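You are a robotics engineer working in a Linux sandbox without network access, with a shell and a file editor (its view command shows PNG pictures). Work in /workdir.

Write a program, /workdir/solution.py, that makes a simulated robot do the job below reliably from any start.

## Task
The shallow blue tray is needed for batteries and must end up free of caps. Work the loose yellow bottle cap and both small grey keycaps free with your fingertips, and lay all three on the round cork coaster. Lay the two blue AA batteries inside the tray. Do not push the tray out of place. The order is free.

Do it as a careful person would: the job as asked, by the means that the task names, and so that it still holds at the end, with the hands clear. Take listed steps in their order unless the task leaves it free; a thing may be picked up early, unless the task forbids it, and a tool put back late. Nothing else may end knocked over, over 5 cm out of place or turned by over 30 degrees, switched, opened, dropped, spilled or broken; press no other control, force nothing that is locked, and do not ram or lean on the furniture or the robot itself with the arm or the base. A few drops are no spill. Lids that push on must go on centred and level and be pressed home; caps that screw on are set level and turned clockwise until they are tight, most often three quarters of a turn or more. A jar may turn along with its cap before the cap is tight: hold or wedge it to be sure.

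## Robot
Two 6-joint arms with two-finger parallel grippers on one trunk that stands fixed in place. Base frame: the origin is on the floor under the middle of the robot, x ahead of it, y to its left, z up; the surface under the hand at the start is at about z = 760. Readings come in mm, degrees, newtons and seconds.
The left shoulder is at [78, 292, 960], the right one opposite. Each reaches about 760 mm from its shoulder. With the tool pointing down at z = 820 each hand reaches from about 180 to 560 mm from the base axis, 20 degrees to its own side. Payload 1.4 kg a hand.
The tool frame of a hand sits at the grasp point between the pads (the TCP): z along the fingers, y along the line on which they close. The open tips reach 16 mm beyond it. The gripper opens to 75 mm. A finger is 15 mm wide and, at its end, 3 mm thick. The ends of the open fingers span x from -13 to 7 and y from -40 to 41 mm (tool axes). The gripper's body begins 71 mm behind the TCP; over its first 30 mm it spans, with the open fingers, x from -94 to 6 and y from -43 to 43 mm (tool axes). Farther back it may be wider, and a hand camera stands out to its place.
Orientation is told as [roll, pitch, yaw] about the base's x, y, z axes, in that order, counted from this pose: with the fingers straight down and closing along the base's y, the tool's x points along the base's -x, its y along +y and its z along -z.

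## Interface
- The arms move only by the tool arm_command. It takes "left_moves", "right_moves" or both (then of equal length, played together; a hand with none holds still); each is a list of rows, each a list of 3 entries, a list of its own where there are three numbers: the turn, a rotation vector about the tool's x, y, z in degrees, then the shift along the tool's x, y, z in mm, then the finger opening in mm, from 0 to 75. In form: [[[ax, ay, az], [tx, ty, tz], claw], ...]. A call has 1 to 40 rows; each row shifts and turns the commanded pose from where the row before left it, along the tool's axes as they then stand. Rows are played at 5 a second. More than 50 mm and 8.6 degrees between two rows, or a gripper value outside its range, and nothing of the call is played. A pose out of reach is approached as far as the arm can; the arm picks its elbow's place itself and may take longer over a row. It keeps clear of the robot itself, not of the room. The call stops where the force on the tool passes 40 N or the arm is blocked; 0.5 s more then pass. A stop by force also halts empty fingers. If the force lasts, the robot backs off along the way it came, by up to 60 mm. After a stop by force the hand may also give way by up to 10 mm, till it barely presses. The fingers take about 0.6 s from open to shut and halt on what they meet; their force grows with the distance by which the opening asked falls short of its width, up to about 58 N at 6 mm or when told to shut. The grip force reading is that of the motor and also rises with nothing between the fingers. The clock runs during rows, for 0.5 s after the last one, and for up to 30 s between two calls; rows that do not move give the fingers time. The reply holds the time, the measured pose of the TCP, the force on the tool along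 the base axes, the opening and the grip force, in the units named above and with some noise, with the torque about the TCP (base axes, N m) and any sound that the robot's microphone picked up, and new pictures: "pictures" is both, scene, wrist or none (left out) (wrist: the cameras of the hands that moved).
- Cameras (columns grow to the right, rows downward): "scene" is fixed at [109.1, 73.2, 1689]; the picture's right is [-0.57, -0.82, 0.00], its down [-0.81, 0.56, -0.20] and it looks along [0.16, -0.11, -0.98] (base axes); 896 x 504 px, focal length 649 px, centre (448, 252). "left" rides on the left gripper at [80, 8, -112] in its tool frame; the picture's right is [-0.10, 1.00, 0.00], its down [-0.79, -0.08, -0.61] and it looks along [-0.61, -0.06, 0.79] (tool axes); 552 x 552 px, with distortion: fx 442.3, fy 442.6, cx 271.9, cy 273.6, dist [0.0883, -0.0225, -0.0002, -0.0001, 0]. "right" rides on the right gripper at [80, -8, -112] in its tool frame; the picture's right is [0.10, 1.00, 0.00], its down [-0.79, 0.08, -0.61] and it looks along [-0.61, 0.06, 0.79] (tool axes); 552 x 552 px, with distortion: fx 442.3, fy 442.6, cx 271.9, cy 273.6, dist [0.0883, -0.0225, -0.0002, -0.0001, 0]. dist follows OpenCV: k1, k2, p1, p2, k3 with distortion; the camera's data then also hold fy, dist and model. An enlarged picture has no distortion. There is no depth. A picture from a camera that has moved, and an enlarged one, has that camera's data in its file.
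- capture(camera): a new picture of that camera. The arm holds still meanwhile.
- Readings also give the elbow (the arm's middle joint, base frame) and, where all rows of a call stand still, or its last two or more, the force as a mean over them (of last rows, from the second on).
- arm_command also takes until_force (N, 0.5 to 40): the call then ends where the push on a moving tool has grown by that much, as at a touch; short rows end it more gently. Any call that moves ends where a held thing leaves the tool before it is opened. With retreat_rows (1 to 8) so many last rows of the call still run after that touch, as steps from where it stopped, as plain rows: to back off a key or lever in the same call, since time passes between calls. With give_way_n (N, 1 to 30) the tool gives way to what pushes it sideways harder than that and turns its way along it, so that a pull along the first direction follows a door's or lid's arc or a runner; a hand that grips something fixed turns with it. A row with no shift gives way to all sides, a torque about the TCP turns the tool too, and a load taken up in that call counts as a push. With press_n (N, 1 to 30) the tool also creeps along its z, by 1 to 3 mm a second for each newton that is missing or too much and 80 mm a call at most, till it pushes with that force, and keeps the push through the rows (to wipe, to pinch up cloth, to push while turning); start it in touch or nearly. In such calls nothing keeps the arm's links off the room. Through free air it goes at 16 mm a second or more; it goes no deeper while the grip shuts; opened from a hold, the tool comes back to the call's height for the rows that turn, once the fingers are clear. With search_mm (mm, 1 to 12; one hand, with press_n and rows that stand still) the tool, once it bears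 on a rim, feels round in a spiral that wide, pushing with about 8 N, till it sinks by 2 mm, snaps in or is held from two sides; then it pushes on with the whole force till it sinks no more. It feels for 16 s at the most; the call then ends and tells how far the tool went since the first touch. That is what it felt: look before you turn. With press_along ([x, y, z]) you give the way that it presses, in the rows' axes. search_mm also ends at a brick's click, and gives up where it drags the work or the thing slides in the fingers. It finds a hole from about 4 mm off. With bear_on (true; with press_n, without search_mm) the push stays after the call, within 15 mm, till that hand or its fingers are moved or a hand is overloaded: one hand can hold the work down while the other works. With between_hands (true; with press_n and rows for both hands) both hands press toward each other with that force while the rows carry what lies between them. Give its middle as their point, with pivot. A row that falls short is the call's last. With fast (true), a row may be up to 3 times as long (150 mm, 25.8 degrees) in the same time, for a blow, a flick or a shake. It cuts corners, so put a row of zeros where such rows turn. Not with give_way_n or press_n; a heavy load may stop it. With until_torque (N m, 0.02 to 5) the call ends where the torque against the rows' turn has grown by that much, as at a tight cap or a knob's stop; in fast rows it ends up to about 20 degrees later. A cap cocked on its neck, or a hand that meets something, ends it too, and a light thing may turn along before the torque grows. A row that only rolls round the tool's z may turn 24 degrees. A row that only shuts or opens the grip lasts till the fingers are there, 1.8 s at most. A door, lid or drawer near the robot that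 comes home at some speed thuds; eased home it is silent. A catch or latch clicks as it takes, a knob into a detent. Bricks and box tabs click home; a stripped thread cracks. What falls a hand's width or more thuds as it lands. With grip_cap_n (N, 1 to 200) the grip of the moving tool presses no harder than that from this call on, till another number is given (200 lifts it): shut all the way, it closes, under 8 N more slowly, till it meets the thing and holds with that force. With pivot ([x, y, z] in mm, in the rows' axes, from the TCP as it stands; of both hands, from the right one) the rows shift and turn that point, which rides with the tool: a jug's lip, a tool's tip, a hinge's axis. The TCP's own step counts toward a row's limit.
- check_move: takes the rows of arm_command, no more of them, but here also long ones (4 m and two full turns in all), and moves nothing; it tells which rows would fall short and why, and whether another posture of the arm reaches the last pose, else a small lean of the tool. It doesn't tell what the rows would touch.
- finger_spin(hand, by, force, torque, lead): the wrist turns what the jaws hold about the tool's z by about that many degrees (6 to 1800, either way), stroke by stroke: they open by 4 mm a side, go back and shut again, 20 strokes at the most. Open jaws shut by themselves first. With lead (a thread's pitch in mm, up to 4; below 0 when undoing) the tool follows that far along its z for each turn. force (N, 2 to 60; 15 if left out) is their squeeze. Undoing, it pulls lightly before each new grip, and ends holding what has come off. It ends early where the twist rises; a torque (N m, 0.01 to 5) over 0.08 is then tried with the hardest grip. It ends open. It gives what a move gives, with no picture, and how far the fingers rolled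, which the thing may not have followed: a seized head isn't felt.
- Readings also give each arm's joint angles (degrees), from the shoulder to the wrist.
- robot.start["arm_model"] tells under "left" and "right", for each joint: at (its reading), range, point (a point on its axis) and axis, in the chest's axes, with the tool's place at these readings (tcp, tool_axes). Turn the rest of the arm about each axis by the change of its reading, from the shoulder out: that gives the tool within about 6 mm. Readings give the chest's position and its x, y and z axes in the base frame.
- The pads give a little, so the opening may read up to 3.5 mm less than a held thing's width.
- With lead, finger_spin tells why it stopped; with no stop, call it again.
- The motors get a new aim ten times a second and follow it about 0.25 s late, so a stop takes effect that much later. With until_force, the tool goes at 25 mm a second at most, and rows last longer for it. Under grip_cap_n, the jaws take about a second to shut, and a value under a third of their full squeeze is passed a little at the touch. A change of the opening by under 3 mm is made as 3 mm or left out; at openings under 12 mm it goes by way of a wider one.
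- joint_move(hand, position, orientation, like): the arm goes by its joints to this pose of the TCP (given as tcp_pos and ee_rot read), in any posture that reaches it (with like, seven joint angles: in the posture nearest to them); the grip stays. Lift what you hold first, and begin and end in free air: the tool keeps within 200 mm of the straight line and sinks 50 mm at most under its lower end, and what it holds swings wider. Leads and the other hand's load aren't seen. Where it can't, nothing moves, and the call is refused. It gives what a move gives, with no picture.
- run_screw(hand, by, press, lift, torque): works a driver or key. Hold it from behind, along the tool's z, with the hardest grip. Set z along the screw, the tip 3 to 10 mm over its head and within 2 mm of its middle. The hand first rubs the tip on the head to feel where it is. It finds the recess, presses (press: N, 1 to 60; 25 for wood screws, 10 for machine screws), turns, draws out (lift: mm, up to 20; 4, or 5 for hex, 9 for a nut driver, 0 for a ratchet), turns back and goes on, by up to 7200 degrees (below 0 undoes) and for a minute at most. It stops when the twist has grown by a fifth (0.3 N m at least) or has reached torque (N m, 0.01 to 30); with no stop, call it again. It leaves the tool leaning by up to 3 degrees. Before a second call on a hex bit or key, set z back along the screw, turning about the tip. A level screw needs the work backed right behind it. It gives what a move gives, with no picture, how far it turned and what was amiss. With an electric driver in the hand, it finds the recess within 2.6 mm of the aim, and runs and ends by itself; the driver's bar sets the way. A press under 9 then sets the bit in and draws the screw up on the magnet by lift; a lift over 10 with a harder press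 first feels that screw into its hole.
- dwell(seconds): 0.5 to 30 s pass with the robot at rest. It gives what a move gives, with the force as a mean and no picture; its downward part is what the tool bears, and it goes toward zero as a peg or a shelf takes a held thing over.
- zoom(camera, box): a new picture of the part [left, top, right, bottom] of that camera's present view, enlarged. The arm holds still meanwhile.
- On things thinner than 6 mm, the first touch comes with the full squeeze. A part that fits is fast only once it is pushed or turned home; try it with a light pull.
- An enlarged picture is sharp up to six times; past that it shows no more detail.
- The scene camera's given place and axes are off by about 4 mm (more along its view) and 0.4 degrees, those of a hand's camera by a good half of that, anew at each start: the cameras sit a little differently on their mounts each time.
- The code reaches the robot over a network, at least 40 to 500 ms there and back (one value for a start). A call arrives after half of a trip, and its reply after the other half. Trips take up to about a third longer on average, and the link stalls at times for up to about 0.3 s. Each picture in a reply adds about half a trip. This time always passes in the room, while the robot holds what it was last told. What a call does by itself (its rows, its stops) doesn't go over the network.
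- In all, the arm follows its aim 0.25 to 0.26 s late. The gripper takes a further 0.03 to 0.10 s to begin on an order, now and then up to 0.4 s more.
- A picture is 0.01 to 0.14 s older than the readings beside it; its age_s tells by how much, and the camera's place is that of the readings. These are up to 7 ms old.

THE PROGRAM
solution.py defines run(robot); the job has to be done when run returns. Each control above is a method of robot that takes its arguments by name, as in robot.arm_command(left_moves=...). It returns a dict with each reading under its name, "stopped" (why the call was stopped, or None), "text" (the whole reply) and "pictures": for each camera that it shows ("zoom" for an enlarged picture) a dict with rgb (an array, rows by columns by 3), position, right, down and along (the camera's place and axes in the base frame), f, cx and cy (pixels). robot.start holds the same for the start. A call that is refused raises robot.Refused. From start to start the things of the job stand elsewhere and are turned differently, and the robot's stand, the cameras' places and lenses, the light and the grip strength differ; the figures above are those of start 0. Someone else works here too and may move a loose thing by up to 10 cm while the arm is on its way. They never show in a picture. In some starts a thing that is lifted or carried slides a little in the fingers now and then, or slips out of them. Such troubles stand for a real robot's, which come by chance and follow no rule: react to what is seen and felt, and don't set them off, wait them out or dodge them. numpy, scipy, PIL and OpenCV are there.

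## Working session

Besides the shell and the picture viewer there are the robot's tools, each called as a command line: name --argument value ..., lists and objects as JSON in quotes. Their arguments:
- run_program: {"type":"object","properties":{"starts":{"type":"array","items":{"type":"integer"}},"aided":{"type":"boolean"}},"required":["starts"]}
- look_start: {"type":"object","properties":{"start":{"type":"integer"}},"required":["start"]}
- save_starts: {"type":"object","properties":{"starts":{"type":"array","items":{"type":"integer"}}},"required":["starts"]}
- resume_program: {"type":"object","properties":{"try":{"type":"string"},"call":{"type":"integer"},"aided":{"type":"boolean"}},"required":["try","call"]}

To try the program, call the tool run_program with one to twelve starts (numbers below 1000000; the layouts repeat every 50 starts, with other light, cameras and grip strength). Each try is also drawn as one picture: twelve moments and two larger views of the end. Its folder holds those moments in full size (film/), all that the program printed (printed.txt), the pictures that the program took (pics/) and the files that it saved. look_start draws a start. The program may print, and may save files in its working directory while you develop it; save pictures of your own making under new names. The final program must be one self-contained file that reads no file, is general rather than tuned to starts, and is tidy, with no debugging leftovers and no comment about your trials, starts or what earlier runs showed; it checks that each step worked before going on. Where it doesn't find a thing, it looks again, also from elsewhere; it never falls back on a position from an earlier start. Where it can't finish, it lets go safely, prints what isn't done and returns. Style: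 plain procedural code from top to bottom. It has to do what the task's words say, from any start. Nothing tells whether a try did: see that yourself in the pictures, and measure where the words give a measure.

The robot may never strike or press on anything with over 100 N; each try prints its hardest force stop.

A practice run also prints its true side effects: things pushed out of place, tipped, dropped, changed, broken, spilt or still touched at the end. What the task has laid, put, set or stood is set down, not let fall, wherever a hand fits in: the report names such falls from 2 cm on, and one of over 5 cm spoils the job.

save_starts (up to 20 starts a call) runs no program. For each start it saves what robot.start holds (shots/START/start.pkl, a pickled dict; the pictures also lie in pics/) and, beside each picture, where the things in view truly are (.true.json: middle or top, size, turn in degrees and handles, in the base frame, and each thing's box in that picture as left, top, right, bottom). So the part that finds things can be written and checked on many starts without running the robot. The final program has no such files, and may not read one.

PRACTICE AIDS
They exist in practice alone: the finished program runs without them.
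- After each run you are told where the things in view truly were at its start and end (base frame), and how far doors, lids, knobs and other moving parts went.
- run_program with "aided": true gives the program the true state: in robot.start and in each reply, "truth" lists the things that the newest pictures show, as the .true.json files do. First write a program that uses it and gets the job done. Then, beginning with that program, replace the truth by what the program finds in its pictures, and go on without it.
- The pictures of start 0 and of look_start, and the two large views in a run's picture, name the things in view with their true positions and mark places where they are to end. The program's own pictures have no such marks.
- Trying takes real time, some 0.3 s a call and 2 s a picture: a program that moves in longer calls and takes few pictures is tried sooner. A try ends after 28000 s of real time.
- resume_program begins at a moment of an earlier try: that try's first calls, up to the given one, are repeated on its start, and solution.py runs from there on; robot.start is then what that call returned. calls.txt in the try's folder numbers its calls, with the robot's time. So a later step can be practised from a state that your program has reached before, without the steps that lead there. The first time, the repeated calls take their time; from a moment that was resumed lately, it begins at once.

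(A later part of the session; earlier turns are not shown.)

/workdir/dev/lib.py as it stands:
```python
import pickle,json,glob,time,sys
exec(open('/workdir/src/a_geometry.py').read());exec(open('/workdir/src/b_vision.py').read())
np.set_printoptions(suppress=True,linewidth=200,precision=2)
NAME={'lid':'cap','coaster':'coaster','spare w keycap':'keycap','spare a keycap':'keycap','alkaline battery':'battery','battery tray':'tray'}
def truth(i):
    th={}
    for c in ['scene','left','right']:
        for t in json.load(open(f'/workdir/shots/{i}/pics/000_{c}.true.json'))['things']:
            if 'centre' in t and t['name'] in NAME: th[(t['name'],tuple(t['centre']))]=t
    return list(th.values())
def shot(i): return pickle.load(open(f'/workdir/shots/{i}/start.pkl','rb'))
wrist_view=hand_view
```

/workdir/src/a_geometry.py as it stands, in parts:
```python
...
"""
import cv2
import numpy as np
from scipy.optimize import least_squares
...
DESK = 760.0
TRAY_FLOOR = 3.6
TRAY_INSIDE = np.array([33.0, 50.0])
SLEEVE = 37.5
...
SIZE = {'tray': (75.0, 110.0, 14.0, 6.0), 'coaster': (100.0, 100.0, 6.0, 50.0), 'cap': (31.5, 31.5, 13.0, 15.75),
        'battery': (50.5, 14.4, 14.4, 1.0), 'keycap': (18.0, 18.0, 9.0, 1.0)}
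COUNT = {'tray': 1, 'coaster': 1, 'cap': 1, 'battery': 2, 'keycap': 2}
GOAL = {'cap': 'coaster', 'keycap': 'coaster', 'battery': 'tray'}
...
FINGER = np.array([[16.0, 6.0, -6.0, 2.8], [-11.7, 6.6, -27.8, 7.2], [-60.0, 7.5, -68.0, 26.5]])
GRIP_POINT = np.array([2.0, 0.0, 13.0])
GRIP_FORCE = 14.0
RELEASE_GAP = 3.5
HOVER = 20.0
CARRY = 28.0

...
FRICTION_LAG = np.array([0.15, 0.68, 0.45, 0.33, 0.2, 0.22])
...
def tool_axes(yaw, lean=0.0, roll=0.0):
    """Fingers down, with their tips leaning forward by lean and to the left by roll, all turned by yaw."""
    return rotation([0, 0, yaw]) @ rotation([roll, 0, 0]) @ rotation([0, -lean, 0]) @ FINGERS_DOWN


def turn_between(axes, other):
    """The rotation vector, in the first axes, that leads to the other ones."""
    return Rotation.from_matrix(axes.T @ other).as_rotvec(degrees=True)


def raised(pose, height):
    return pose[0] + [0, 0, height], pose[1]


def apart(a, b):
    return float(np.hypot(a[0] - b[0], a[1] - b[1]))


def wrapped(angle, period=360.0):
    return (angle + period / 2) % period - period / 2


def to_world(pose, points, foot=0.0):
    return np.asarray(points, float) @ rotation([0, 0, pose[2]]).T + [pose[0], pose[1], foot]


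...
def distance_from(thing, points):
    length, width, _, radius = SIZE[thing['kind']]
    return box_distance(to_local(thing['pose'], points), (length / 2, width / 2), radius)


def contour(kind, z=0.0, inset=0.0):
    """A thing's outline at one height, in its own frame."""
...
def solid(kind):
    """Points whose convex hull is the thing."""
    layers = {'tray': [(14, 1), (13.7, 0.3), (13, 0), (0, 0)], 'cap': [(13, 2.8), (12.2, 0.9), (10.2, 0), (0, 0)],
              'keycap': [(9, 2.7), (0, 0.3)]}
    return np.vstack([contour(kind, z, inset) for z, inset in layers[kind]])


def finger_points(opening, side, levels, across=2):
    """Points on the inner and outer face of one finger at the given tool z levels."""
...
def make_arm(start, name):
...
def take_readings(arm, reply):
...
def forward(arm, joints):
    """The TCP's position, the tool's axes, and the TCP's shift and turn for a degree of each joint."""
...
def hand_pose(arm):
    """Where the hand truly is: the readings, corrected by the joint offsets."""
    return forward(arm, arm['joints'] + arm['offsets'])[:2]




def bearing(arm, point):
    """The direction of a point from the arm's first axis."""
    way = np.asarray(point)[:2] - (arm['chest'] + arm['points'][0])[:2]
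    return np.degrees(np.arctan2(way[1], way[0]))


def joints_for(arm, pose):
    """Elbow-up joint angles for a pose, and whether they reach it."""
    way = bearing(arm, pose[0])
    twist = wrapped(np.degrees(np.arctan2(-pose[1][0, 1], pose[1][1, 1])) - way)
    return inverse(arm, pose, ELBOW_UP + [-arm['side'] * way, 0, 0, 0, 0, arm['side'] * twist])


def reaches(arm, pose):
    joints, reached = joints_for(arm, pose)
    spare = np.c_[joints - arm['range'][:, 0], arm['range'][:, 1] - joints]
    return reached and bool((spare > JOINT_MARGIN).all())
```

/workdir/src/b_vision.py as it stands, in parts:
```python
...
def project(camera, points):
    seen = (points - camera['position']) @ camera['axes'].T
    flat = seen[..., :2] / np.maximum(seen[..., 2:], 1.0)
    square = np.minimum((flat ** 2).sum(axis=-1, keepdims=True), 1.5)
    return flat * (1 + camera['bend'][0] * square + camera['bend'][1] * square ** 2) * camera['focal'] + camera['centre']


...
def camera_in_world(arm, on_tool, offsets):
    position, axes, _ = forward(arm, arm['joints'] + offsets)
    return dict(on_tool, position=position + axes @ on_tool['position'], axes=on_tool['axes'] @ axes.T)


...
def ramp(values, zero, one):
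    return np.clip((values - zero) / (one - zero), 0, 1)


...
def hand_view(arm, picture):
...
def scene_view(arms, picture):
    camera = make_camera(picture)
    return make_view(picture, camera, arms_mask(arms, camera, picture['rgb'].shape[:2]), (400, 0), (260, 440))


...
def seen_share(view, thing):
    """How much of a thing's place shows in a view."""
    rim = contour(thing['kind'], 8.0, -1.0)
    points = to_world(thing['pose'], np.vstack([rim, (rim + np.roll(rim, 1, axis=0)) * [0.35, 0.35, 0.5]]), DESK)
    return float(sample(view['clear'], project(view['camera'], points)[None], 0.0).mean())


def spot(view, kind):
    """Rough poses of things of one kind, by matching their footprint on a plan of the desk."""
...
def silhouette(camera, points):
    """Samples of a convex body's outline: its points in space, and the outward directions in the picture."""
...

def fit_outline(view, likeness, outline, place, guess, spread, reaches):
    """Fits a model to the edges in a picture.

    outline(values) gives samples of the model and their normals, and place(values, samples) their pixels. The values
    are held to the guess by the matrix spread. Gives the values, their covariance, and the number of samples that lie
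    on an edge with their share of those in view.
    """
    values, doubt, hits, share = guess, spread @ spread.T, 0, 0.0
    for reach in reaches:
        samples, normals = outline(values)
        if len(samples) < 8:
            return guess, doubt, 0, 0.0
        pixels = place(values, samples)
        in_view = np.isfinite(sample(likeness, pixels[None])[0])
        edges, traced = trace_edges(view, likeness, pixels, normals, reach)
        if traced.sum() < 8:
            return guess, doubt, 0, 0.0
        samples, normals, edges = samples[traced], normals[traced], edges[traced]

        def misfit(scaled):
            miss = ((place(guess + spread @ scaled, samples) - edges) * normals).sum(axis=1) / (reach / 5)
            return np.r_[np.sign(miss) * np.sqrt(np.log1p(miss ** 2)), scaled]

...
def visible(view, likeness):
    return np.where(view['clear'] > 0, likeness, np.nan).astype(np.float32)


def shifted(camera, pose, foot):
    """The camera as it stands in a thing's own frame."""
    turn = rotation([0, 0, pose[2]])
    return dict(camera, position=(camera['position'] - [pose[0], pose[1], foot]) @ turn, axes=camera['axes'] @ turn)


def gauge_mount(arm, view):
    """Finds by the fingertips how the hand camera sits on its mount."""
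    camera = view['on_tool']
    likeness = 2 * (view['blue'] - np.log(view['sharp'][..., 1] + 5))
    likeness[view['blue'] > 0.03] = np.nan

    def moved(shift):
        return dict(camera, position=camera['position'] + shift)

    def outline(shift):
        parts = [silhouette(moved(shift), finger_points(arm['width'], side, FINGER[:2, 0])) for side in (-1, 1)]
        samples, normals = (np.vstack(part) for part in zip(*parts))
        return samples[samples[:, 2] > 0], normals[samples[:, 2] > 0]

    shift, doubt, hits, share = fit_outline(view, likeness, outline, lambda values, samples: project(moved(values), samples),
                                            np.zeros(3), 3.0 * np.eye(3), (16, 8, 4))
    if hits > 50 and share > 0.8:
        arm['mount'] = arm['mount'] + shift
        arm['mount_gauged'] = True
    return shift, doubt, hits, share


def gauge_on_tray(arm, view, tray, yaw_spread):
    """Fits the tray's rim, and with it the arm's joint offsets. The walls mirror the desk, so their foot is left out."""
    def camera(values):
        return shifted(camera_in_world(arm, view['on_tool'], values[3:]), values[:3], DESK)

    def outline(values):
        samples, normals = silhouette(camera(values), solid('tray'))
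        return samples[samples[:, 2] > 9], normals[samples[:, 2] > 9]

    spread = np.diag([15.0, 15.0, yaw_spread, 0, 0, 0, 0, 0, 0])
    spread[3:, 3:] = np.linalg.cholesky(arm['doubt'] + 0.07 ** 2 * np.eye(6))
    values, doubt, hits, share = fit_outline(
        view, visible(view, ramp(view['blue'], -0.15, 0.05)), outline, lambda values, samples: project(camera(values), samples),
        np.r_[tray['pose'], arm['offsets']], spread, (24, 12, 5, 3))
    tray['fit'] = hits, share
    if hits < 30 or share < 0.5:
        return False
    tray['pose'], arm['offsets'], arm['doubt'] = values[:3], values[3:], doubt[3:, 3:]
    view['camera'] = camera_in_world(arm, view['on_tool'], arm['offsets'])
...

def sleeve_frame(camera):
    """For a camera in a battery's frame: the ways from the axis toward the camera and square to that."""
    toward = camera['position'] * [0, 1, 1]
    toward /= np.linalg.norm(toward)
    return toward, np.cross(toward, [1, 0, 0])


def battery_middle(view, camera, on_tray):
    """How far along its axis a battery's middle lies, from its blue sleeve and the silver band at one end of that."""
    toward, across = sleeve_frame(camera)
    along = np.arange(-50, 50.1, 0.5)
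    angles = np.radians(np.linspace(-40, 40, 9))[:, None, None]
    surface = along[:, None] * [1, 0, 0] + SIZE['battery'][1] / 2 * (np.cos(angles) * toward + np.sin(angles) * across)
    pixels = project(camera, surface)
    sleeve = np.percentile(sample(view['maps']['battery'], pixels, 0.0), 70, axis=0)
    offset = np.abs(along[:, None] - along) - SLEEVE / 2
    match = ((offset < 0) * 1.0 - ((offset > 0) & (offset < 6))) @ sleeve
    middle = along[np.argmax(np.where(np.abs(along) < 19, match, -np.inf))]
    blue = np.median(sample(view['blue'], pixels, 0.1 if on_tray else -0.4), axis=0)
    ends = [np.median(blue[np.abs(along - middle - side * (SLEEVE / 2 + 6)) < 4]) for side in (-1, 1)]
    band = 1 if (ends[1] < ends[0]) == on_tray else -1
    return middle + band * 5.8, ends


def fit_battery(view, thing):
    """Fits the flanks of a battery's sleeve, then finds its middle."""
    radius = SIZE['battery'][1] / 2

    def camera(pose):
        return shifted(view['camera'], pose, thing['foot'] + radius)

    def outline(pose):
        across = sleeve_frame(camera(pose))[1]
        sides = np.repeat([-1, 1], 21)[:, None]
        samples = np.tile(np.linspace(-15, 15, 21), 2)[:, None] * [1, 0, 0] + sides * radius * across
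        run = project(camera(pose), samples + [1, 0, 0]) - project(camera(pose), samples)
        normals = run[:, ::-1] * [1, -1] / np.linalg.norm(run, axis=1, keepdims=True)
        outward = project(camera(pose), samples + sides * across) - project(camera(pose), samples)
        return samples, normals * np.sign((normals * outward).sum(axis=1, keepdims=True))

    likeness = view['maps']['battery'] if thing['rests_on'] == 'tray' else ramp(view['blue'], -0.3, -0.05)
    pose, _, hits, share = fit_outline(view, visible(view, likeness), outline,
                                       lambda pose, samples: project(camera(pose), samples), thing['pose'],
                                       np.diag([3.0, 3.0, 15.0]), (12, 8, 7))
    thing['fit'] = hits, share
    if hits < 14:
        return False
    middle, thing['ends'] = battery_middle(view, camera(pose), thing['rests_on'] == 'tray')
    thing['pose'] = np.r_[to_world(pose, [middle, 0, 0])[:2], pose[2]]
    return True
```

View /workdir/dev/v.png

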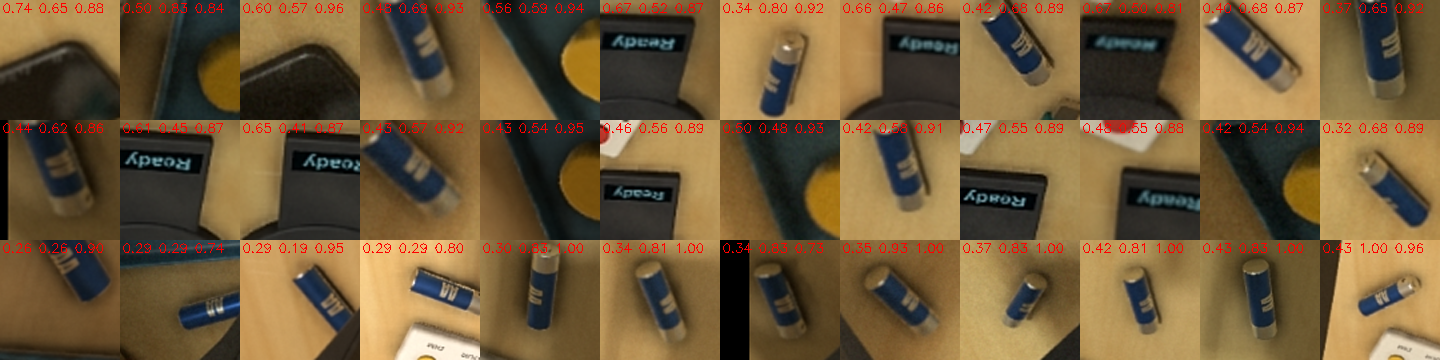

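```bash
cd /workdir; python - <<'E'
p='src/b_vision.py';s=open(p).read()
old=s[s.index("def gauge_mount("):s.index("def sleeve_frame(")]
new='''def gauge_mount(arm, view):
    """Finds by the fingertips how the hand camera sits on its mount."""
    likeness = 2 * (view['blue'] - np.log(view['sharp'][..., 1] + 5))
    likeness[view['blue'] > 0.03] = np.nan

    def camera(shift):
        return dict(view['on_tool'], position=view['on_tool']['position'] + shift)

    def outline(shift):
        parts = [silhouette(camera(shift), finger_points(arm['width'], side, FINGER[:2, 0])) for side in (-1, 1)]
        samples, normals = (np.vstack(part) for part in zip(*parts))
        return samples[samples[:, 2] > 0], normals[samples[:, 2] > 0]

    shift, _, hits, share = fit_outline(view, likeness, camera, outline, np.zeros(3), 3.0 * np.eye(3), (16, 8, 4))
    if hits > 50 and share > 0.8:
        arm['mount'] = arm['mount'] + shift
        arm['mount_gauged'] = True


def gauge_on_tray(arm, view, tray, yaw_spread):
    """Fits the tray's rim, and with it the arm's joint offsets. The walls mirror the desk, so their foot is left out."""
    def camera(values):
        return shifted(camera_in_world(arm, view['on_tool'], values[3:]), values[:3], DESK)

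    def outline(values):
        samples, normals = silhouette(camera(values), solid('tray'))
        return samples[samples[:, 2] > 9], normals[samples[:, 2] > 9]

    spread = np.diag([15.0, 15.0, yaw_spread, 0, 0, 0, 0, 0, 0])
    spread[3:, 3:] = np.linalg.cholesky(arm['doubt'] + 0.07 ** 2 * np.eye(6))
    values, doubt, hits, share = fit_outline(view, visible(view, ramp(view['blue'], -0.15, 0.05)), camera, outline,
                                             np.r_[tray['pose'], arm['offsets']], spread, (24, 12, 5, 3))
    tray['fit'] = hits, share
    if hits < 45 or share < 0.7:
        return False
    tray['pose'], arm['offsets'], arm['doubt'] = values[:3], values[3:], doubt[3:, 3:]
    view['camera'] = camera_in_world(arm, view['on_tool'], arm['offsets'])
    return True


def fit_cap(view, thing):
    """Fits the outline of the bottle cap or a keycap, and gives the share of it that shows."""
    kind = thing['kind']
    likeness = view['maps'][kind]
    if kind == 'keycap':
        likeness = likeness - 0.8 * np.log(view['sharp'].max(axis=2) + 5)
    elif thing['rests_on'] == 'tray':
        likeness = ramp(view['blue'], 0.1, -0.3)

    def camera(pose):
        return shifted(view['camera'], pose, FLOOR[thing['rests_on']])

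    def outline(pose):
        return silhouette(camera(pose), solid(kind))

    fits = [fit_outline(view, visible(view, likeness), camera, outline, np.r_[thing['pose'][:2], yaw],
                        np.diag([5.0, 5.0, 25.0 if kind == 'keycap' else 0.1]), (9, 5, 4))
            for yaw in ((0, 30, 60) if kind == 'keycap' else (0,))]
    thing['pose'], _, _, share = max(fits, key=lambda fit: fit[2])
    return share


'''
s=s.replace(old,new)
s=s.replace("def fit_outline(view, likeness, outline, place, guess, spread, reaches):","def fit_outline(view, likeness, camera, outline, guess, spread, reaches):")
s=s.replace("""    outline(values) gives samples of the model and their normals, and place(values, samples) their pixels. The values
    are held to the guess by the matrix spread. Gives the values, their covariance, and the number of samples that lie
    on an edge with their share of those in view.""","""    camera(values) is the camera in the model's frame, and outline(values) gives samples of the model and their normals.
    The values are held to the guess by the matrix spread. Gives the values, their covariance, and the number of samples
    that lie on an edge with their share of those in view.""")
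s=s.replace("pixels = place(values, samples)","pixels = project(camera(values), samples)")
s=s.replace("miss = ((place(guess + spread @ scaled, samples) - edges)","miss = ((project(camera(guess + spread @ scaled), samples) - edges)")
s=s.replace("thing['foot'] + radius)","FLOOR[thing['rests_on']] + radius)")
old=s[s.index("    likeness = view['maps']['battery'] if thing['rests_on']"):]
new='''    on_tray = thing['rests_on'] == 'tray'
    likeness = view['maps']['battery'] if on_tray else ramp(view['blue'], -0.3, -0.05)
    pose, _, _, share = fit_outline(view, visible(view, likeness), camera, outline, thing['pose'],
                                    np.diag([3.0, 3.0, 15.0]), (12, 8, 7))
    thing['pose'] = np.r_[to_world(pose, [battery_middle(view, camera(pose), on_tray), 0, 0])[:2], pose[2]]
    return share
'''
s=s.replace(old,new)
s=s.replace("return middle + band * 5.8, ends","return middle + band * 5.8")
s=s.replace('''"""Fits the flanks of a battery's sleeve, then finds its middle."""''','''"""Fits the flanks of a battery's sleeve, then finds its middle. Gives the share of the flanks that shows."""''')
open(p,'w').write(s)
p='src/a_geometry.py';s=open(p).read()
s=s.replace("TRAY_FLOOR = 3.6\n","FLOOR = {'desk': DESK, 'tray': DESK + 3.6, 'coaster': DESK + 6.0}\n")
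open(p,'w').write(s)
E
cat > src/c_motion.py <<'E'
# ---------------------------------------------------------------- moving

def rows_to(arm, aim, pace):
    """Rows along a straight line from the arm's present aim to a new one. The tool turns as the joints would turn it."""
    def turns(count):
        axes = [forward(arm, joints)[1] for joints in np.linspace(arm['aim'], aim, count + 1)]
        return [(before, turn_between(before, after)) for before, after in zip(axes, axes[1:])]

    way = forward(arm, aim)[0] - forward(arm, arm['aim'])[0]
    turn = 10 * max(np.linalg.norm(vector) for _, vector in turns(10))
    count = int(min(max(np.linalg.norm(way) / pace, turn / 7) + 1, 38))
    return [[vector.tolist(), (way @ axes / count).tolist(), arm['opening']] for axes, vector in turns(count)]


def still_rows(arm, count):
    return [[[0.0, 0.0, 0.0], [0.0, 0.0, 0.0], arm['opening']]] * count


def play(robot, arm, rows, **options):
    """Plays rows and tells whether they ran to their end. If not, the robot aims anew at where the hand is."""
    reply = robot.arm_command(**{arm['name'] + '_moves': rows}, **options)
    take_readings(arm, reply)
    arm['picture'] = reply['pictures'].get(arm['name'])
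    arm['parked'] = False
    if reply['stopped'] or 'out of reach' in reply['text']:
        arm['aim'] = arm['joints']
        return False
    return True


def move(robot, arm, pose, pace=45.0, **options):
    """Takes the hand to a pose. Each joint is aimed past its goal by as much as friction and sag hold it back."""
    wanted = joints_for(arm, pose)[0] - arm['offsets']
    change = wanted - arm['joints']
    aim = np.where(np.abs(change) > 0.08, wanted + np.sign(change) * FRICTION_LAG + arm['sag'], arm['aim'])
    rows = rows_to(arm, aim, pace) + still_rows(arm, 1)
    arm['aim'] = aim
    arrived = play(robot, arm, rows, **options)
    if arrived and pace > 10:
        arm['sag'] = arm['sag'] + 0.35 * np.clip(wanted - arm['joints'], -0.6, 0.6) * (np.abs(change) > 1.5)
    return arrived


def set_fingers(robot, arm, opening):
    arm['opening'] = float(opening)
    play(robot, arm, still_rows(arm, 6), grip_cap_n=GRIP_FORCE)


def lower(robot, arm, pose):
    """Goes straight down to a pose in steps, till it is there or bears on something. Gives the height left over."""
    for height in (12.0, 5.0, 0.0):
        arrived = move(robot, arm, raised(pose, height), pace=6.0)
        left_over = hand_pose(arm)[0][2] - pose[0][2]
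        if not arrived or left_over > height + 3.5:
            break
    return left_over


def rise(robot, arm, height):
    """Goes straight up till the fingertips are that high over the desk."""
    pose = hand_pose(arm)
    missing = DESK + height - tip_height(pose, arm['width'])
    if missing > 5:
        move(robot, arm, raised(pose, missing), pace=10.0)


def park(robot, arm):
    if not arm['parked']:
        rise(robot, arm, 40.0)
        arm['opening'] = 75.0
        arm['parked'] = move(robot, arm, (np.array([230.0, 310.0 * arm['side'], 980.0]), tool_axes(0.0)))


def make_way(robot, world, arm):
    for other in world['arms']:
        if other is not arm and not other['load']:
            park(robot, other)


E
cat > src/d_survey.py <<'E'
# ---------------------------------------------------------------- keeping track of things

def known(world, kind):
    return [thing for thing in world['things'] if thing['kind'] == kind]


def missing(world, kind):
    held = [arm for arm in world['arms'] if arm['load'] and arm['load']['kind'] == kind]
    return COUNT[kind] - len(known(world, kind)) - len(held)


def is_known(world, thing):
    return any(other is thing for other in world['things'])


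def forget(world, thing):
    world['things'] = [other for other in world['things'] if other is not thing]
    world['last_place'][thing['kind']] = thing['pose'][:2]


def support_at(world, pose):
    for thing in known(world, 'tray') + known(world, 'coaster'):
        if distance_from(thing, pose[:2]) < 0:
            return thing['kind']
    return 'desk'


def is_home(world, thing):
    """Whether a thing lies wholly on the coaster or inside the tray, as the job asks."""
    rim = to_world(thing['pose'], contour(thing['kind']))
    return any(distance_from(goal, rim).max() < 0 for goal in known(world, GOAL[thing['kind']]))


def track_tray(world, arm, view):
    """Gauges the arm on the tray if that is in view, and tells whether it was."""
    for tray in known(world, 'tray'):
        seen = seen_share(view, tray)
        if seen > 0.3 and gauge_on_tray(arm, view, tray, 1.0 if arm['gauged'] else 8.0):
            return True
        if seen < 0.6:
            return False
    for tray in spot(view, 'tray'):
        if tray['seen'] > 0.7 and tray['score'] > 0.4 and tray['alone'] > 0.5 and gauge_on_tray(arm, view, tray, 8.0):
            world['things'] = [thing for thing in world['things'] if thing['kind'] != 'tray'] + [tray]
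            return True
    for tray in known(world, 'tray'):
        if seen_share(view, tray) > 0.9:
            forget(world, tray)
    return False


def measure(world, view, kind):
    """The things of one kind in a view, each with its exact pose and a quality from 0 to 1."""
    found = []
    for thing in spot(view, kind):
        if thing['seen'] < (0.4 if kind == 'coaster' else 0.85):
            continue
        if kind == 'coaster':
            thing['quality'] = thing['score'] + 0.1
        else:
            thing['rests_on'] = support_at(world, thing['pose'])
            share = fit_battery(view, thing) if kind == 'battery' else fit_cap(view, thing)
            thing['quality'] = 0.3 * thing['score'] + 0.7 * share
        if thing['quality'] > 0.4:
            found.append(thing)
    return sorted(found, key=lambda thing: -thing['quality'])


def is_new(world, thing):
    """Whether a find is sure enough, and is neither part of a known thing nor something refuted before."""
    others = [other for other in world['things'] if other['kind'] in GOAL or other['kind'] == thing['kind']]
    overlaps = any(distance_from(other, thing['pose'][:2]) < 4 for other in others)
    refuted = sum(other['kind'] == thing['kind'] and apart(other['pose'], thing['pose']) < 12 for other in world['refuted'])
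    sure = thing['quality'] > 0.6 + 0.1 * refuted
    return sure and (thing['kind'] == 'coaster' or thing['alone'] > 0.5 and not overlaps)


def track(world, view, kind):
    """Updates the known things of a kind from a view, forgets those that are gone and adds those that were missing."""
    found = measure(world, view, kind)
    for thing in known(world, kind):
        near = [other for other in found if apart(other['pose'], thing['pose']) < 0.3 * SIZE[kind][0] + 7]
        if near:
            thing.update(near[0], checked=True)
        elif seen_share(view, thing) > (0.6 if kind == 'coaster' else 0.97):
            forget(world, thing)
            world['refuted'].append(thing)
    last_place = world['last_place'].get(kind, view['middle'])
    for thing in sorted(found, key=lambda thing: apart(thing['pose'], last_place) / 600 - thing['quality']):
        if missing(world, kind) and is_new(world, thing):
            world['things'].append(dict(thing, checked=True))


def look(robot, world, arm, pose, pace=45.0):
    """Takes the hand to a pose and learns what its camera shows from there. Tells whether the tray was gauged."""
    move(robot, arm, pose, pace)
    play(robot, arm, still_rows(arm, 1), pictures='wrist')
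    if not arm['mount_gauged'] and not arm['load']:
        gauge_mount(arm, hand_view(arm, arm['picture']))
    view = hand_view(arm, arm['picture'])
    gauged = track_tray(world, arm, view)
    if arm['gauged']:
        for kind in ('coaster', 'battery', 'cap', 'keycap'):
            track(world, view, kind)
    return gauged


def viewpoint(arm, point, distance, twist=0.0, least_lean=0.0):
    """A pose that points the fingers at a place on the desk from some distance, or None if there is none."""
    for lean in np.arange(least_lean, 51.0, 5.0):
        axes = tool_axes(bearing(arm, point) + twist, lean)
        pose = np.array([point[0], point[1], DESK + 8]) - axes @ (GRIP_POINT + [0, 0, distance]), axes
        if reaches(arm, pose):
            return pose
    return None


def look_at(robot, world, arm, point, distance=130.0, twist=0.0, least_lean=0.0):
    pose = viewpoint(arm, point, distance, twist, least_lean)
    if pose is None:
        return False
    make_way(robot, world, arm)
    rise(robot, arm, 35.0)
    if not arm['load']:
        arm['opening'] = 75.0
    return look(robot, world, arm, pose)


def nearer_arm(world, point):
    return world['arms'][0 if point[1] > 0 else 1]


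def leads(robot, world, kind):
    """Places where the scene camera shows something like the thing, the likeliest first."""
    view = scene_view(world['arms'], robot.capture(camera='scene')['pictures']['scene'])
    found = [thing for thing in spot(view, kind) if thing['score'] > 0.25 and thing['alone'] > 0.5]
    return [thing['pose'][:2] for thing in sorted(found, key=lambda thing: -thing['score'] * thing['alone'])]


def search(robot, world, kind, only=None):
    """Looks for missing things of a kind where one last was, where the scene camera suggests, then all over the desk."""
    def look_through(points, distance):
        for point in points:
            if missing(world, kind) and all(apart(point, thing['pose']) > 20 for thing in known(world, kind)):
                look_at(robot, world, only or nearer_arm(world, point), point, distance)

    last_place = world['last_place'].get(kind)
    if last_place is not None:
        look_through([last_place], 170.0)
    if missing(world, kind):
        for arm in world['arms']:
            if not arm['load']:
                park(robot, arm)
        look_through(leads(robot, world, kind), 150.0)
    sweep = [(x, y) for y in (-330, -110, 110, 330) for x in (220, 320, 420, 520, 620)]
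    centre = (400, -200 if kind == 'battery' else 100) if last_place is None else last_place
    look_through(sorted(sweep, key=lambda point: apart(point, centre)), 190.0)
    return not missing(world, kind)


def gauge(robot, world, arm):
    """Looks at the tray from three sides, which tells the arm's joint offsets."""
    views = 0
    for twist, least_lean, distance in ((0, 0, 150), (35, 25, 110), (-35, 15, 110), (0, 30, 130), (15, 5, 130)):
        if views < 3 and (known(world, 'tray') or search(robot, world, 'tray')):
            views += look_at(robot, world, arm, known(world, 'tray')[0]['pose'], distance, twist, least_lean)
            arm['gauged'] = views > 0
    return arm['gauged']


E
cat > src/e_plan.py <<'E'
# ---------------------------------------------------------------- planning

def tip_height(pose, opening):
    tips = np.vstack([finger_points(opening, side, FINGER[:1, 0]) for side in (-1, 1)])
    return pose[0][2] + (tips @ pose[1][2]).min()


def fingers_at(pose, opening):
    points = np.vstack([finger_points(opening, side, np.linspace(16, -12, 9), 5) for side in (-1, 1)])
    return pose[0] + points @ pose[1].T


def clearance(world, points, but=None):
    """How far points stay from the tray's walls and from the things that lie about."""
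    least = np.inf
    for thing in world['things']:
        if thing is but or thing['kind'] == 'coaster':
            continue
        beside, top = distance_from(thing, points), FLOOR[thing.get('rests_on', 'desk')] + SIZE[thing['kind']][2]
        if thing['kind'] == 'tray':
            beside = np.abs(beside + TRAY_WALL / 2) - TRAY_WALL / 2
        least = min(least, np.maximum(beside, points[:, 2] - top).min())
    return least


def grip_pose(thing, axes, opening):
    """The hand's pose with a thing between the fingers and their tips at what it rests on."""
    position = np.r_[thing['pose'][:2], 0.0] - axes @ GRIP_POINT
    tips = FLOOR[thing['rests_on']] + (0.0 if thing['rests_on'] == 'desk' else 1.0)
    return raised((position, axes), tips - tip_height((position, axes), opening))


def grips(world, thing):
    """Ways to put the open fingers round a thing, the roomiest and most upright first."""
    kind = thing['kind']
    step = {'cap': 10, 'keycap': 90, 'battery': 180}[kind]
    ways = []
    for yaw, lean, roll, gap in product(thing['pose'][2] + np.arange(0, 360, step), LEANS, rolls(kind), (3.0, 4.0, 5.0, 6.0)):
        opening = SIZE[kind][1] + 2 * gap
        pose = grip_pose(thing, tool_axes(yaw, lean, roll), opening)
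        room = min(gap, clearance(world, fingers_at(pose, opening), but=thing))
        ways.append({'pose': pose, 'yaw': yaw, 'lean': lean, 'opening': opening,
                     'merit': room - 0.03 * lean - 0.15 * abs(roll)})
    return sorted(ways, key=lambda way: -way['merit'])


def rolls(kind):
    """A battery may be held rolled about its own axis, which lets the arm reach farther."""
    return (0, -8, 8, -15, 15) if kind == 'battery' else (0,)


def make_load(thing, pose, lean):
    """A thing as the fingers hold it, with its hull in the tool's frame."""
    kind = thing['kind']
    hull = (to_world(thing['pose'], solid(kind), FLOOR[thing['rests_on']]) - pose[0]) @ pose[1]
    hull[:, 1] -= hull[:, 1].mean()
    return {'kind': kind, 'hull': hull, 'lean': lean, 'taken_at': pose}


def berths(world, kind):
    """Places on the coaster or in the tray, each with a merit. Those near the edge leave room for the other things."""
    goal = known(world, GOAL[kind])[0]
    if goal['kind'] == 'coaster':
        places = [(23 * np.cos(angle), 23 * np.sin(angle), 0.0) for angle in np.radians(np.arange(0, 360, 60))]
    else:
        places = [(x, y, -0.1 * abs(x) - 0.05 * abs(abs(y) - 22)) for x in (-15, 0, 15) for y in (-30, -22, 0, 22, 30)]
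    return [(to_world(goal['pose'], [x, y, 0]), merit) for x, y, merit in places]


def plan_laying(world, arm, load):
    """The best pose in which to let go of a load, level as it was taken up, or None if the arm reaches none."""
    kind = load['kind']
    opening = SIZE[kind][1] + 2 * RELEASE_GAP
    goal = known(world, GOAL[kind])[0]
    usual = goal['pose'][2] if kind == 'battery' else bearing(arm, goal['pose'])
    ways = []
    for (place, merit), turn, roll in product(berths(world, kind), range(-180, 180, 15), rolls(kind)):
        axes = tool_axes(usual + turn, load['lean'], roll)
        hull = load['hull'] @ axes.T
        pose = np.r_[place[:2] - hull[:, :2].mean(axis=0), FLOOR[goal['kind']] - hull[:, 2].min()], axes
        pose = raised(pose, max(0.0, FLOOR[goal['kind']] - tip_height(pose, opening)))
        room = clearance(world, np.vstack([pose[0] + hull, fingers_at(pose, opening)]))
        merit += min(room, 7.0) - 0.1 * abs(roll) - 0.01 * abs(wrapped(turn, 180)) - 0.005 * apart(pose[0], hand_pose(arm)[0])
        if room > 0.5:
            ways.append((merit, pose))
    for _, pose in sorted(ways, key=lambda way: -way[0]):
        if reaches(arm, raised(pose, CARRY)) and reaches(arm, pose):
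            return pose
    return None


def plan_taking(world, thing):
    """An arm and a grip with which a thing can be both taken and laid where it belongs, or None."""
    arms = world['arms'][::-1] if thing['kind'] == 'battery' else world['arms']
    ways = grips(world, thing)
    for arm in arms:
        can_lay = {}
        for way in ways:
            if way['merit'] < -2 or can_lay.get(way['lean']) is False:
                continue
            if reaches(arm, raised(way['pose'], HOVER + 25)) and reaches(arm, way['pose']):
                can_lay[way['lean']] = plan_laying(world, arm, make_load(thing, way['pose'], way['lean'])) is not None
                if can_lay[way['lean']]:
                    return dict(way, arm=arm)
    return None


E
cat > src/f_job.py <<'E'
# ---------------------------------------------------------------- the job

def holds(arm):
    return arm['load'] is not None and arm['width'] > 5


def has_shifted(thing, before):
    period = {'cap': 1, 'keycap': 90, 'battery': 180}[thing['kind']]
    return apart(thing['pose'], before) > 8 or abs(wrapped(thing['pose'][2] - before[2], period)) > 7


def line_up(robot, world, thing, grip):
    """Brings the open fingers over a thing by sight. Gives the pose in which to grip, or None if the thing is not there."""
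    arm, before = grip['arm'], thing['pose']
    make_way(robot, world, arm)
    rise(robot, arm, 45.0)
    arm['opening'] = grip['opening']
    pose = grip['pose']
    for height in (HOVER + 25, HOVER, HOVER, HOVER):
        look(robot, world, arm, raised(pose, height), pace=45.0 if height > HOVER else 15.0)
        if not is_known(world, thing) or has_shifted(thing, before):
            return None
        pose = grip_pose(thing, pose[1], grip['opening'])
        if height == HOVER and apart(hand_pose(arm)[0], pose[0]) < 2.0:
            break
    return pose


def take(robot, world, thing, grip):
    """Picks a thing up and tells whether the fingers hold it."""
    arm = grip['arm']
    pose = line_up(robot, world, thing, grip)
    if pose is None:
        return False
    thing['checked'] = False
    if lower(robot, arm, pose) < 5:
        set_fingers(robot, arm, 0.0)
        if 0.45 * SIZE[thing['kind']][1] < arm['width'] < grip['opening'] - 2:
            arm['load'] = make_load(thing, hand_pose(arm), grip['lean'])
            forget(world, thing)
            move(robot, arm, raised(hand_pose(arm), CARRY), pace=10.0)
            return holds(arm)
        set_fingers(robot, arm, grip['opening'])
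    rise(robot, arm, 35.0)
    return False


def release(robot, world, arm):
    """Opens the fingers a little and draws them straight up. The thing is taken to lie where they were."""
    kind = arm['load']['kind']
    position, axes = hand_pose(arm)
    place = position + axes @ arm['load']['hull'].mean(axis=0)
    pose = np.r_[place[:2], np.degrees(np.arctan2(-axes[0, 1], axes[1, 1]))]
    set_fingers(robot, arm, max(arm['width'], SIZE[kind][1]) + 2 * RELEASE_GAP)
    arm['load'] = None
    world['things'].append({'kind': kind, 'pose': pose, 'rests_on': support_at(world, pose), 'checked': False})
    rise(robot, arm, 35.0)


def lay(robot, world, arm):
    """Carries the load low to where it belongs, looks again and sets it down. Tells whether it did."""
    goal = GOAL[arm['load']['kind']]
    over = None
    for _ in range(7):
        if missing(world, goal) and not search(robot, world, goal, only=arm):
            return False
        pose = plan_laying(world, arm, arm['load'])
        if pose is None or not holds(arm):
            return False
        if over is None or apart(over[0], pose[0]) > 6 or np.linalg.norm(turn_between(over[1], pose[1])) > 5:
            over = raised(pose, CARRY)
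            look(robot, world, arm, over, pace=25.0)
        elif lower(robot, arm, pose) < 8 and holds(arm):
            release(robot, world, arm)
            return True
        elif holds(arm):
            look_at(robot, world, arm, pose[0], 60.0)
            over = None
    return False


def let_go(robot, world, arm):
    """Empties a hand: what it still holds goes back where it was taken from."""
    if holds(arm):
        pose = arm['load']['taken_at']
        rise(robot, arm, CARRY)
        move(robot, arm, raised(pose, CARRY), pace=25.0)
        lower(robot, arm, pose)
    if holds(arm):
        release(robot, world, arm)
    elif arm['load']:
        world['last_place'][arm['load']['kind']] = hand_pose(arm)[0][:2]
        arm['load'] = None
        rise(robot, arm, 35.0)


def take_stock(robot, world):
    """Looks at every thing that was touched since it was last seen, and searches for those that are missing."""
    for thing in world['things']:
        if thing['kind'] in GOAL and not thing['checked']:
            arms = [arm for arm in world['arms'] if not arm['parked'] and viewpoint(arm, thing['pose'], 130.0)]
            look_at(robot, world, arms[0] if arms else nearer_arm(world, thing['pose']), thing['pose'])
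    for kind in ('tray', 'coaster', 'cap', 'keycap', 'battery'):
        if missing(world, kind):
            search(robot, world, kind)


def next_task(world):
    """The next thing to move, with a grip for it: the tray is emptied before it is filled."""
    waiting = [thing for kind in ('cap', 'keycap', 'battery') for thing in known(world, kind)
               if known(world, GOAL[kind]) and not is_home(world, thing)]
    for thing in waiting:
        grip = plan_taking(world, thing)
        if grip:
            return thing, grip
    return None, None


def unfinished(world):
    counts = {kind: COUNT[kind] - sum(is_home(world, thing) for thing in known(world, kind)) for kind in GOAL}
    return [f'{count} {kind} not brought to the {GOAL[kind]}' for kind, count in counts.items() if count]


def do_job(robot, world):
    for arm in world['arms']:
        park(robot, arm)
    if not all(gauge(robot, world, arm) for arm in world['arms'][::-1]):
        return
    for _ in range(25):
        take_stock(robot, world)
        thing, grip = next_task(world)
        if thing is None:
            return
        if not (take(robot, world, thing, grip) and lay(robot, world, grip['arm'])):
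            let_go(robot, world, grip['arm'])


def run(robot):
    world = {'arms': [make_arm(robot.start, name) for name in ('left', 'right')], 'things': [], 'refuted': [],
             'last_place': {}}
    try:
        do_job(robot, world)
    except robot.Refused as refusal:
        print('A call was refused:', refusal)
    for arm in world['arms']:
        let_go(robot, world, arm)
        park(robot, arm)
    problems = unfinished(world)
    print('Not done: ' + '; '.join(problems) if problems else 'Done.')
E
python - <<'E'
p='/workdir/src/a_geometry.py';s=open(p).read()
s=s.replace("TRAY_INSIDE = np.array([33.0, 50.0])","TRAY_WALL = 4.5")
s=s.replace("import cv2\n","from itertools import product\n\nimport cv2\n")
s=s.replace("CARRY = 28.0","CARRY = 26.0\nLEANS = (5, 12, 19, 26, 33, 40, 47)")
s=s.replace("""    layers = {'tray'""","""    if kind == 'battery':
        length, width = SIZE[kind][:2]
        return np.array([(x, width / 2 * np.cos(angle), width / 2 * (1 + np.sin(angle)))
                         for x in np.linspace(-length / 2, length / 2, 7) for angle in np.radians(range(0, 360, 45))])
    layers = {'tray'""")
open(p,'w').write(s)
E
cat > dev/hook.py <<'E'


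# ================= development hook
import pickle as _pk, copy as _cp, traceback as _tb
_L=[];_T=[];_S={'n':0}
np.set_printoptions(suppress=True,linewidth=200,precision=1)
def _say(*a): _T.append(' '.join(str(x) for x in a))
def _brief(w): return ' '.join(f"{t['kind'][:3]}{np.round(t['pose'],1).tolist()}q{t.get('quality',0):.2f}" for t in w['things'])
def _wrap(name,fn):
    f=globals()[name]
    globals()[name]=lambda *a,**k: fn(f,*a,**k)
def _play(f,robot,arm,rows,**k):
    class R:
        def arm_command(self,**kw):
            r=robot.arm_command(**kw);_S['r']=r;_S['n']+=1;return r
    ok=f(R(),arm,rows,**k);r=_S['r']
    if not ok:_say('   !!',r['stopped'],r['text'][-300:].replace('\n',' | '))
    snd=[l for l in r['text'].split('\n') if 'sound' in l.lower() or 'thud' in l.lower()]
    if snd:_say('   sound',snd)
    return ok
_wrap('play',_play)
def _move(f,robot,arm,pose,*a,**k):
    q0=arm['joints'];ok=f(robot,arm,pose,*a,**k);p=hand_pose(arm);r=_S['r']
    _say(f"  {_S['n']} t{r['time']:.0f} move",arm['name'][0],pose[0],'err',p[0]-pose[0],'F',r[arm['name']+'_contact_force'],'w',arm['width'])
    _L.append(('move',arm['name'],pose,q0,arm['joints'],arm['aim'],arm['sag'],arm['offsets'],r[arm['name']+'_contact_force']))
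    return ok
_wrap('move',_move)
def _tt(f,world,arm,view):
    _L.append(('view',_cp.deepcopy(arm),_cp.deepcopy({k:v for k,v in world.items() if k!='arms'}),_S['r'].get('truth'),_S['n']));_S['v']=sum(l[0]=='view' for l in _L)-1
    return f(world,arm,view)
_wrap('track_tray',_tt)
def _look(f,robot,world,arm,*a,**k):
    g=f(robot,world,arm,*a,**k);t=known(world,'tray')
    _say(f" V{_S['v']}",arm['name'][0],'G' if g else '-',np.round(t[0]['fit'],2) if t else '',_brief(world));return g
_wrap('look',_look)
def _step(name):
    def g(f,*a,**k):
        d=[x for x in a if isinstance(x,str)]+[f"{x['kind']}" for x in a if isinstance(x,dict) and 'kind' in x]+[f"{x['arm']['name']} yaw {wrapped(x['yaw']):.0f} lean {x['lean']} open {x['opening']:.1f} merit {x['merit']:.1f}" for x in a if isinstance(x,dict) and 'merit' in x]
        _say('>',name,*d);r=f(*a,**k);_say('<',name,r if not isinstance(r,list) else np.round(r).tolist());return r
    _wrap(name,g)
for _n in('take','lay','search','let_go','gauge','leads','lower'):_step(_n)
def _sf(f,robot,arm,o):
    f(robot,arm,o);_say('  fingers',o,'->',arm['width'],_S['r'][arm['name']+'_grip_force'])
_wrap('set_fingers',_sf)
def _sv(f,arms,pic):
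    _L.append(('scene',_cp.deepcopy(arms),pic));return f(arms,pic)
_wrap('scene_view',_sv)
def _run(f,robot):
    try:f(robot)
    except Exception:
        _say(_tb.format_exc());print(_tb.format_exc()[-600:])
    _pk.dump(_L,open('log.pkl','wb'));open('dev.txt','w').write('\n'.join(_T)+'\n')
_wrap('run',_run)
E
cat > dev/build.sh <<'E'
cd /workdir
python - "$1" <<'P'
import sys,glob
s='\n\n\n'.join(open(f).read().strip('\n') for f in sorted(glob.glob('src/*.py')))+'\n'
if sys.argv[1]!='final': s+=open('dev/hook.py').read()
open('solution.py','w').write(s)
P
E
python - <<'E'
p='/workdir/dev/lib.py';s=open(p).read()
s=s.replace("exec(open('/workdir/src/a_geometry.py').read());exec(open('/workdir/src/b_vision.py').read())","for _f in sorted(glob.glob('/workdir/src/*.py')): exec(compile(open(_f).read(),_f,'exec'))")
open(p,'w').write(s)
E
cat > dev/t10.py <<'E'
exec(open('dev/lib.py').read())
# offline feasibility of the planners on the saved layouts
for i in map(int,sys.argv[1:]):
    s=shot(i);world={'arms':[make_arm(s,n) for n in('left','right')],'things':[],'refuted':[],'last_place':{}}
    for t in truth(i):
        k=NAME[t['name']];th={'kind':k,'pose':np.r_[t['centre'][:2],t['yaw']]}
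        if k in GOAL: th['rests_on']='desk' if k=='battery' else 'tray'
        world['things'].append(th)
    line=f"{i} tray {known(world,'tray')[0]['pose'][:2]}";t0=time.time()
    for _ in range(6):
        th,g=next_task(world)
        if th is None:break
        load=make_load(th,g['pose'],g['lean']);forget(world,th);p=plan_laying(world,g['arm'],load)
        c=p[0]+p[1]@load['hull'].mean(0);yaw=np.degrees(np.arctan2(-p[1][0,1],p[1][1,1]))
        world['things'].append({'kind':th['kind'],'pose':np.r_[c[:2],yaw],'rests_on':GOAL[th['kind']]})
        roll=lambda R:np.degrees(np.arcsin(R[2,1]))
        line+=f" | {th['kind'][:3]} {g['arm']['name'][0]} y{wrapped(g['yaw']):.0f} l{g['lean']} r{roll(g['pose'][1]):.0f} m{g['merit']:.1f}>y{yaw:.0f} r{roll(p[1]):.0f}"
    print(line,unfinished(world) or '',f'{time.time()-t0:.0f}s',flush=True)
E
python dev/t10.py 0 1 2 3
```

```text
0 tray [450.   0.] | cap l y-90 l12 r0 m5.6>y-16 r0 | key l y0 l12 r0 m3.7>y-16 r0 | key l y0 l5 r0 m3.9>y-61 r0 | bat r y-51 l5 r0 m5.8>y-0 r0 | bat r y-43 l5 r0 m5.8>y-30 r0  7s
1 tray [450.  50.] | cap l y-90 l5 r0 m5.8>y-32 r0 | key l y0 l12 r0 m3.7>y-32 r0 | key l y0 l5 r0 m3.9>y-17 r0 | bat r y97 l5 r0 m5.8>y150 r0 | bat r y93 l5 r0 m5.8>y150 r-8  8s
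2 tray [400. -50.] | cap l y-90 l12 r0 m5.6>y-28 r0 | key l y0 l12 r0 m3.7>y-28 r0 | key l y0 l5 r0 m3.9>y-28 r0 | bat r y14 l5 r0 m5.8>y-0 r0 | bat r y-5 l5 r0 m5.8>y-0 r0  7s
3 tray [400.   0.] | cap l y-90 l5 r0 m5.8>y-11 r0 | key l y0 l12 r0 m3.7>y-11 r0 | key l y0 l5 r0 m3.9>y34 r0 | bat r y41 l5 r0 m5.8>y-0 r0 | bat r y-12 l5 r0 m5.8>y-0 r0  8s
```

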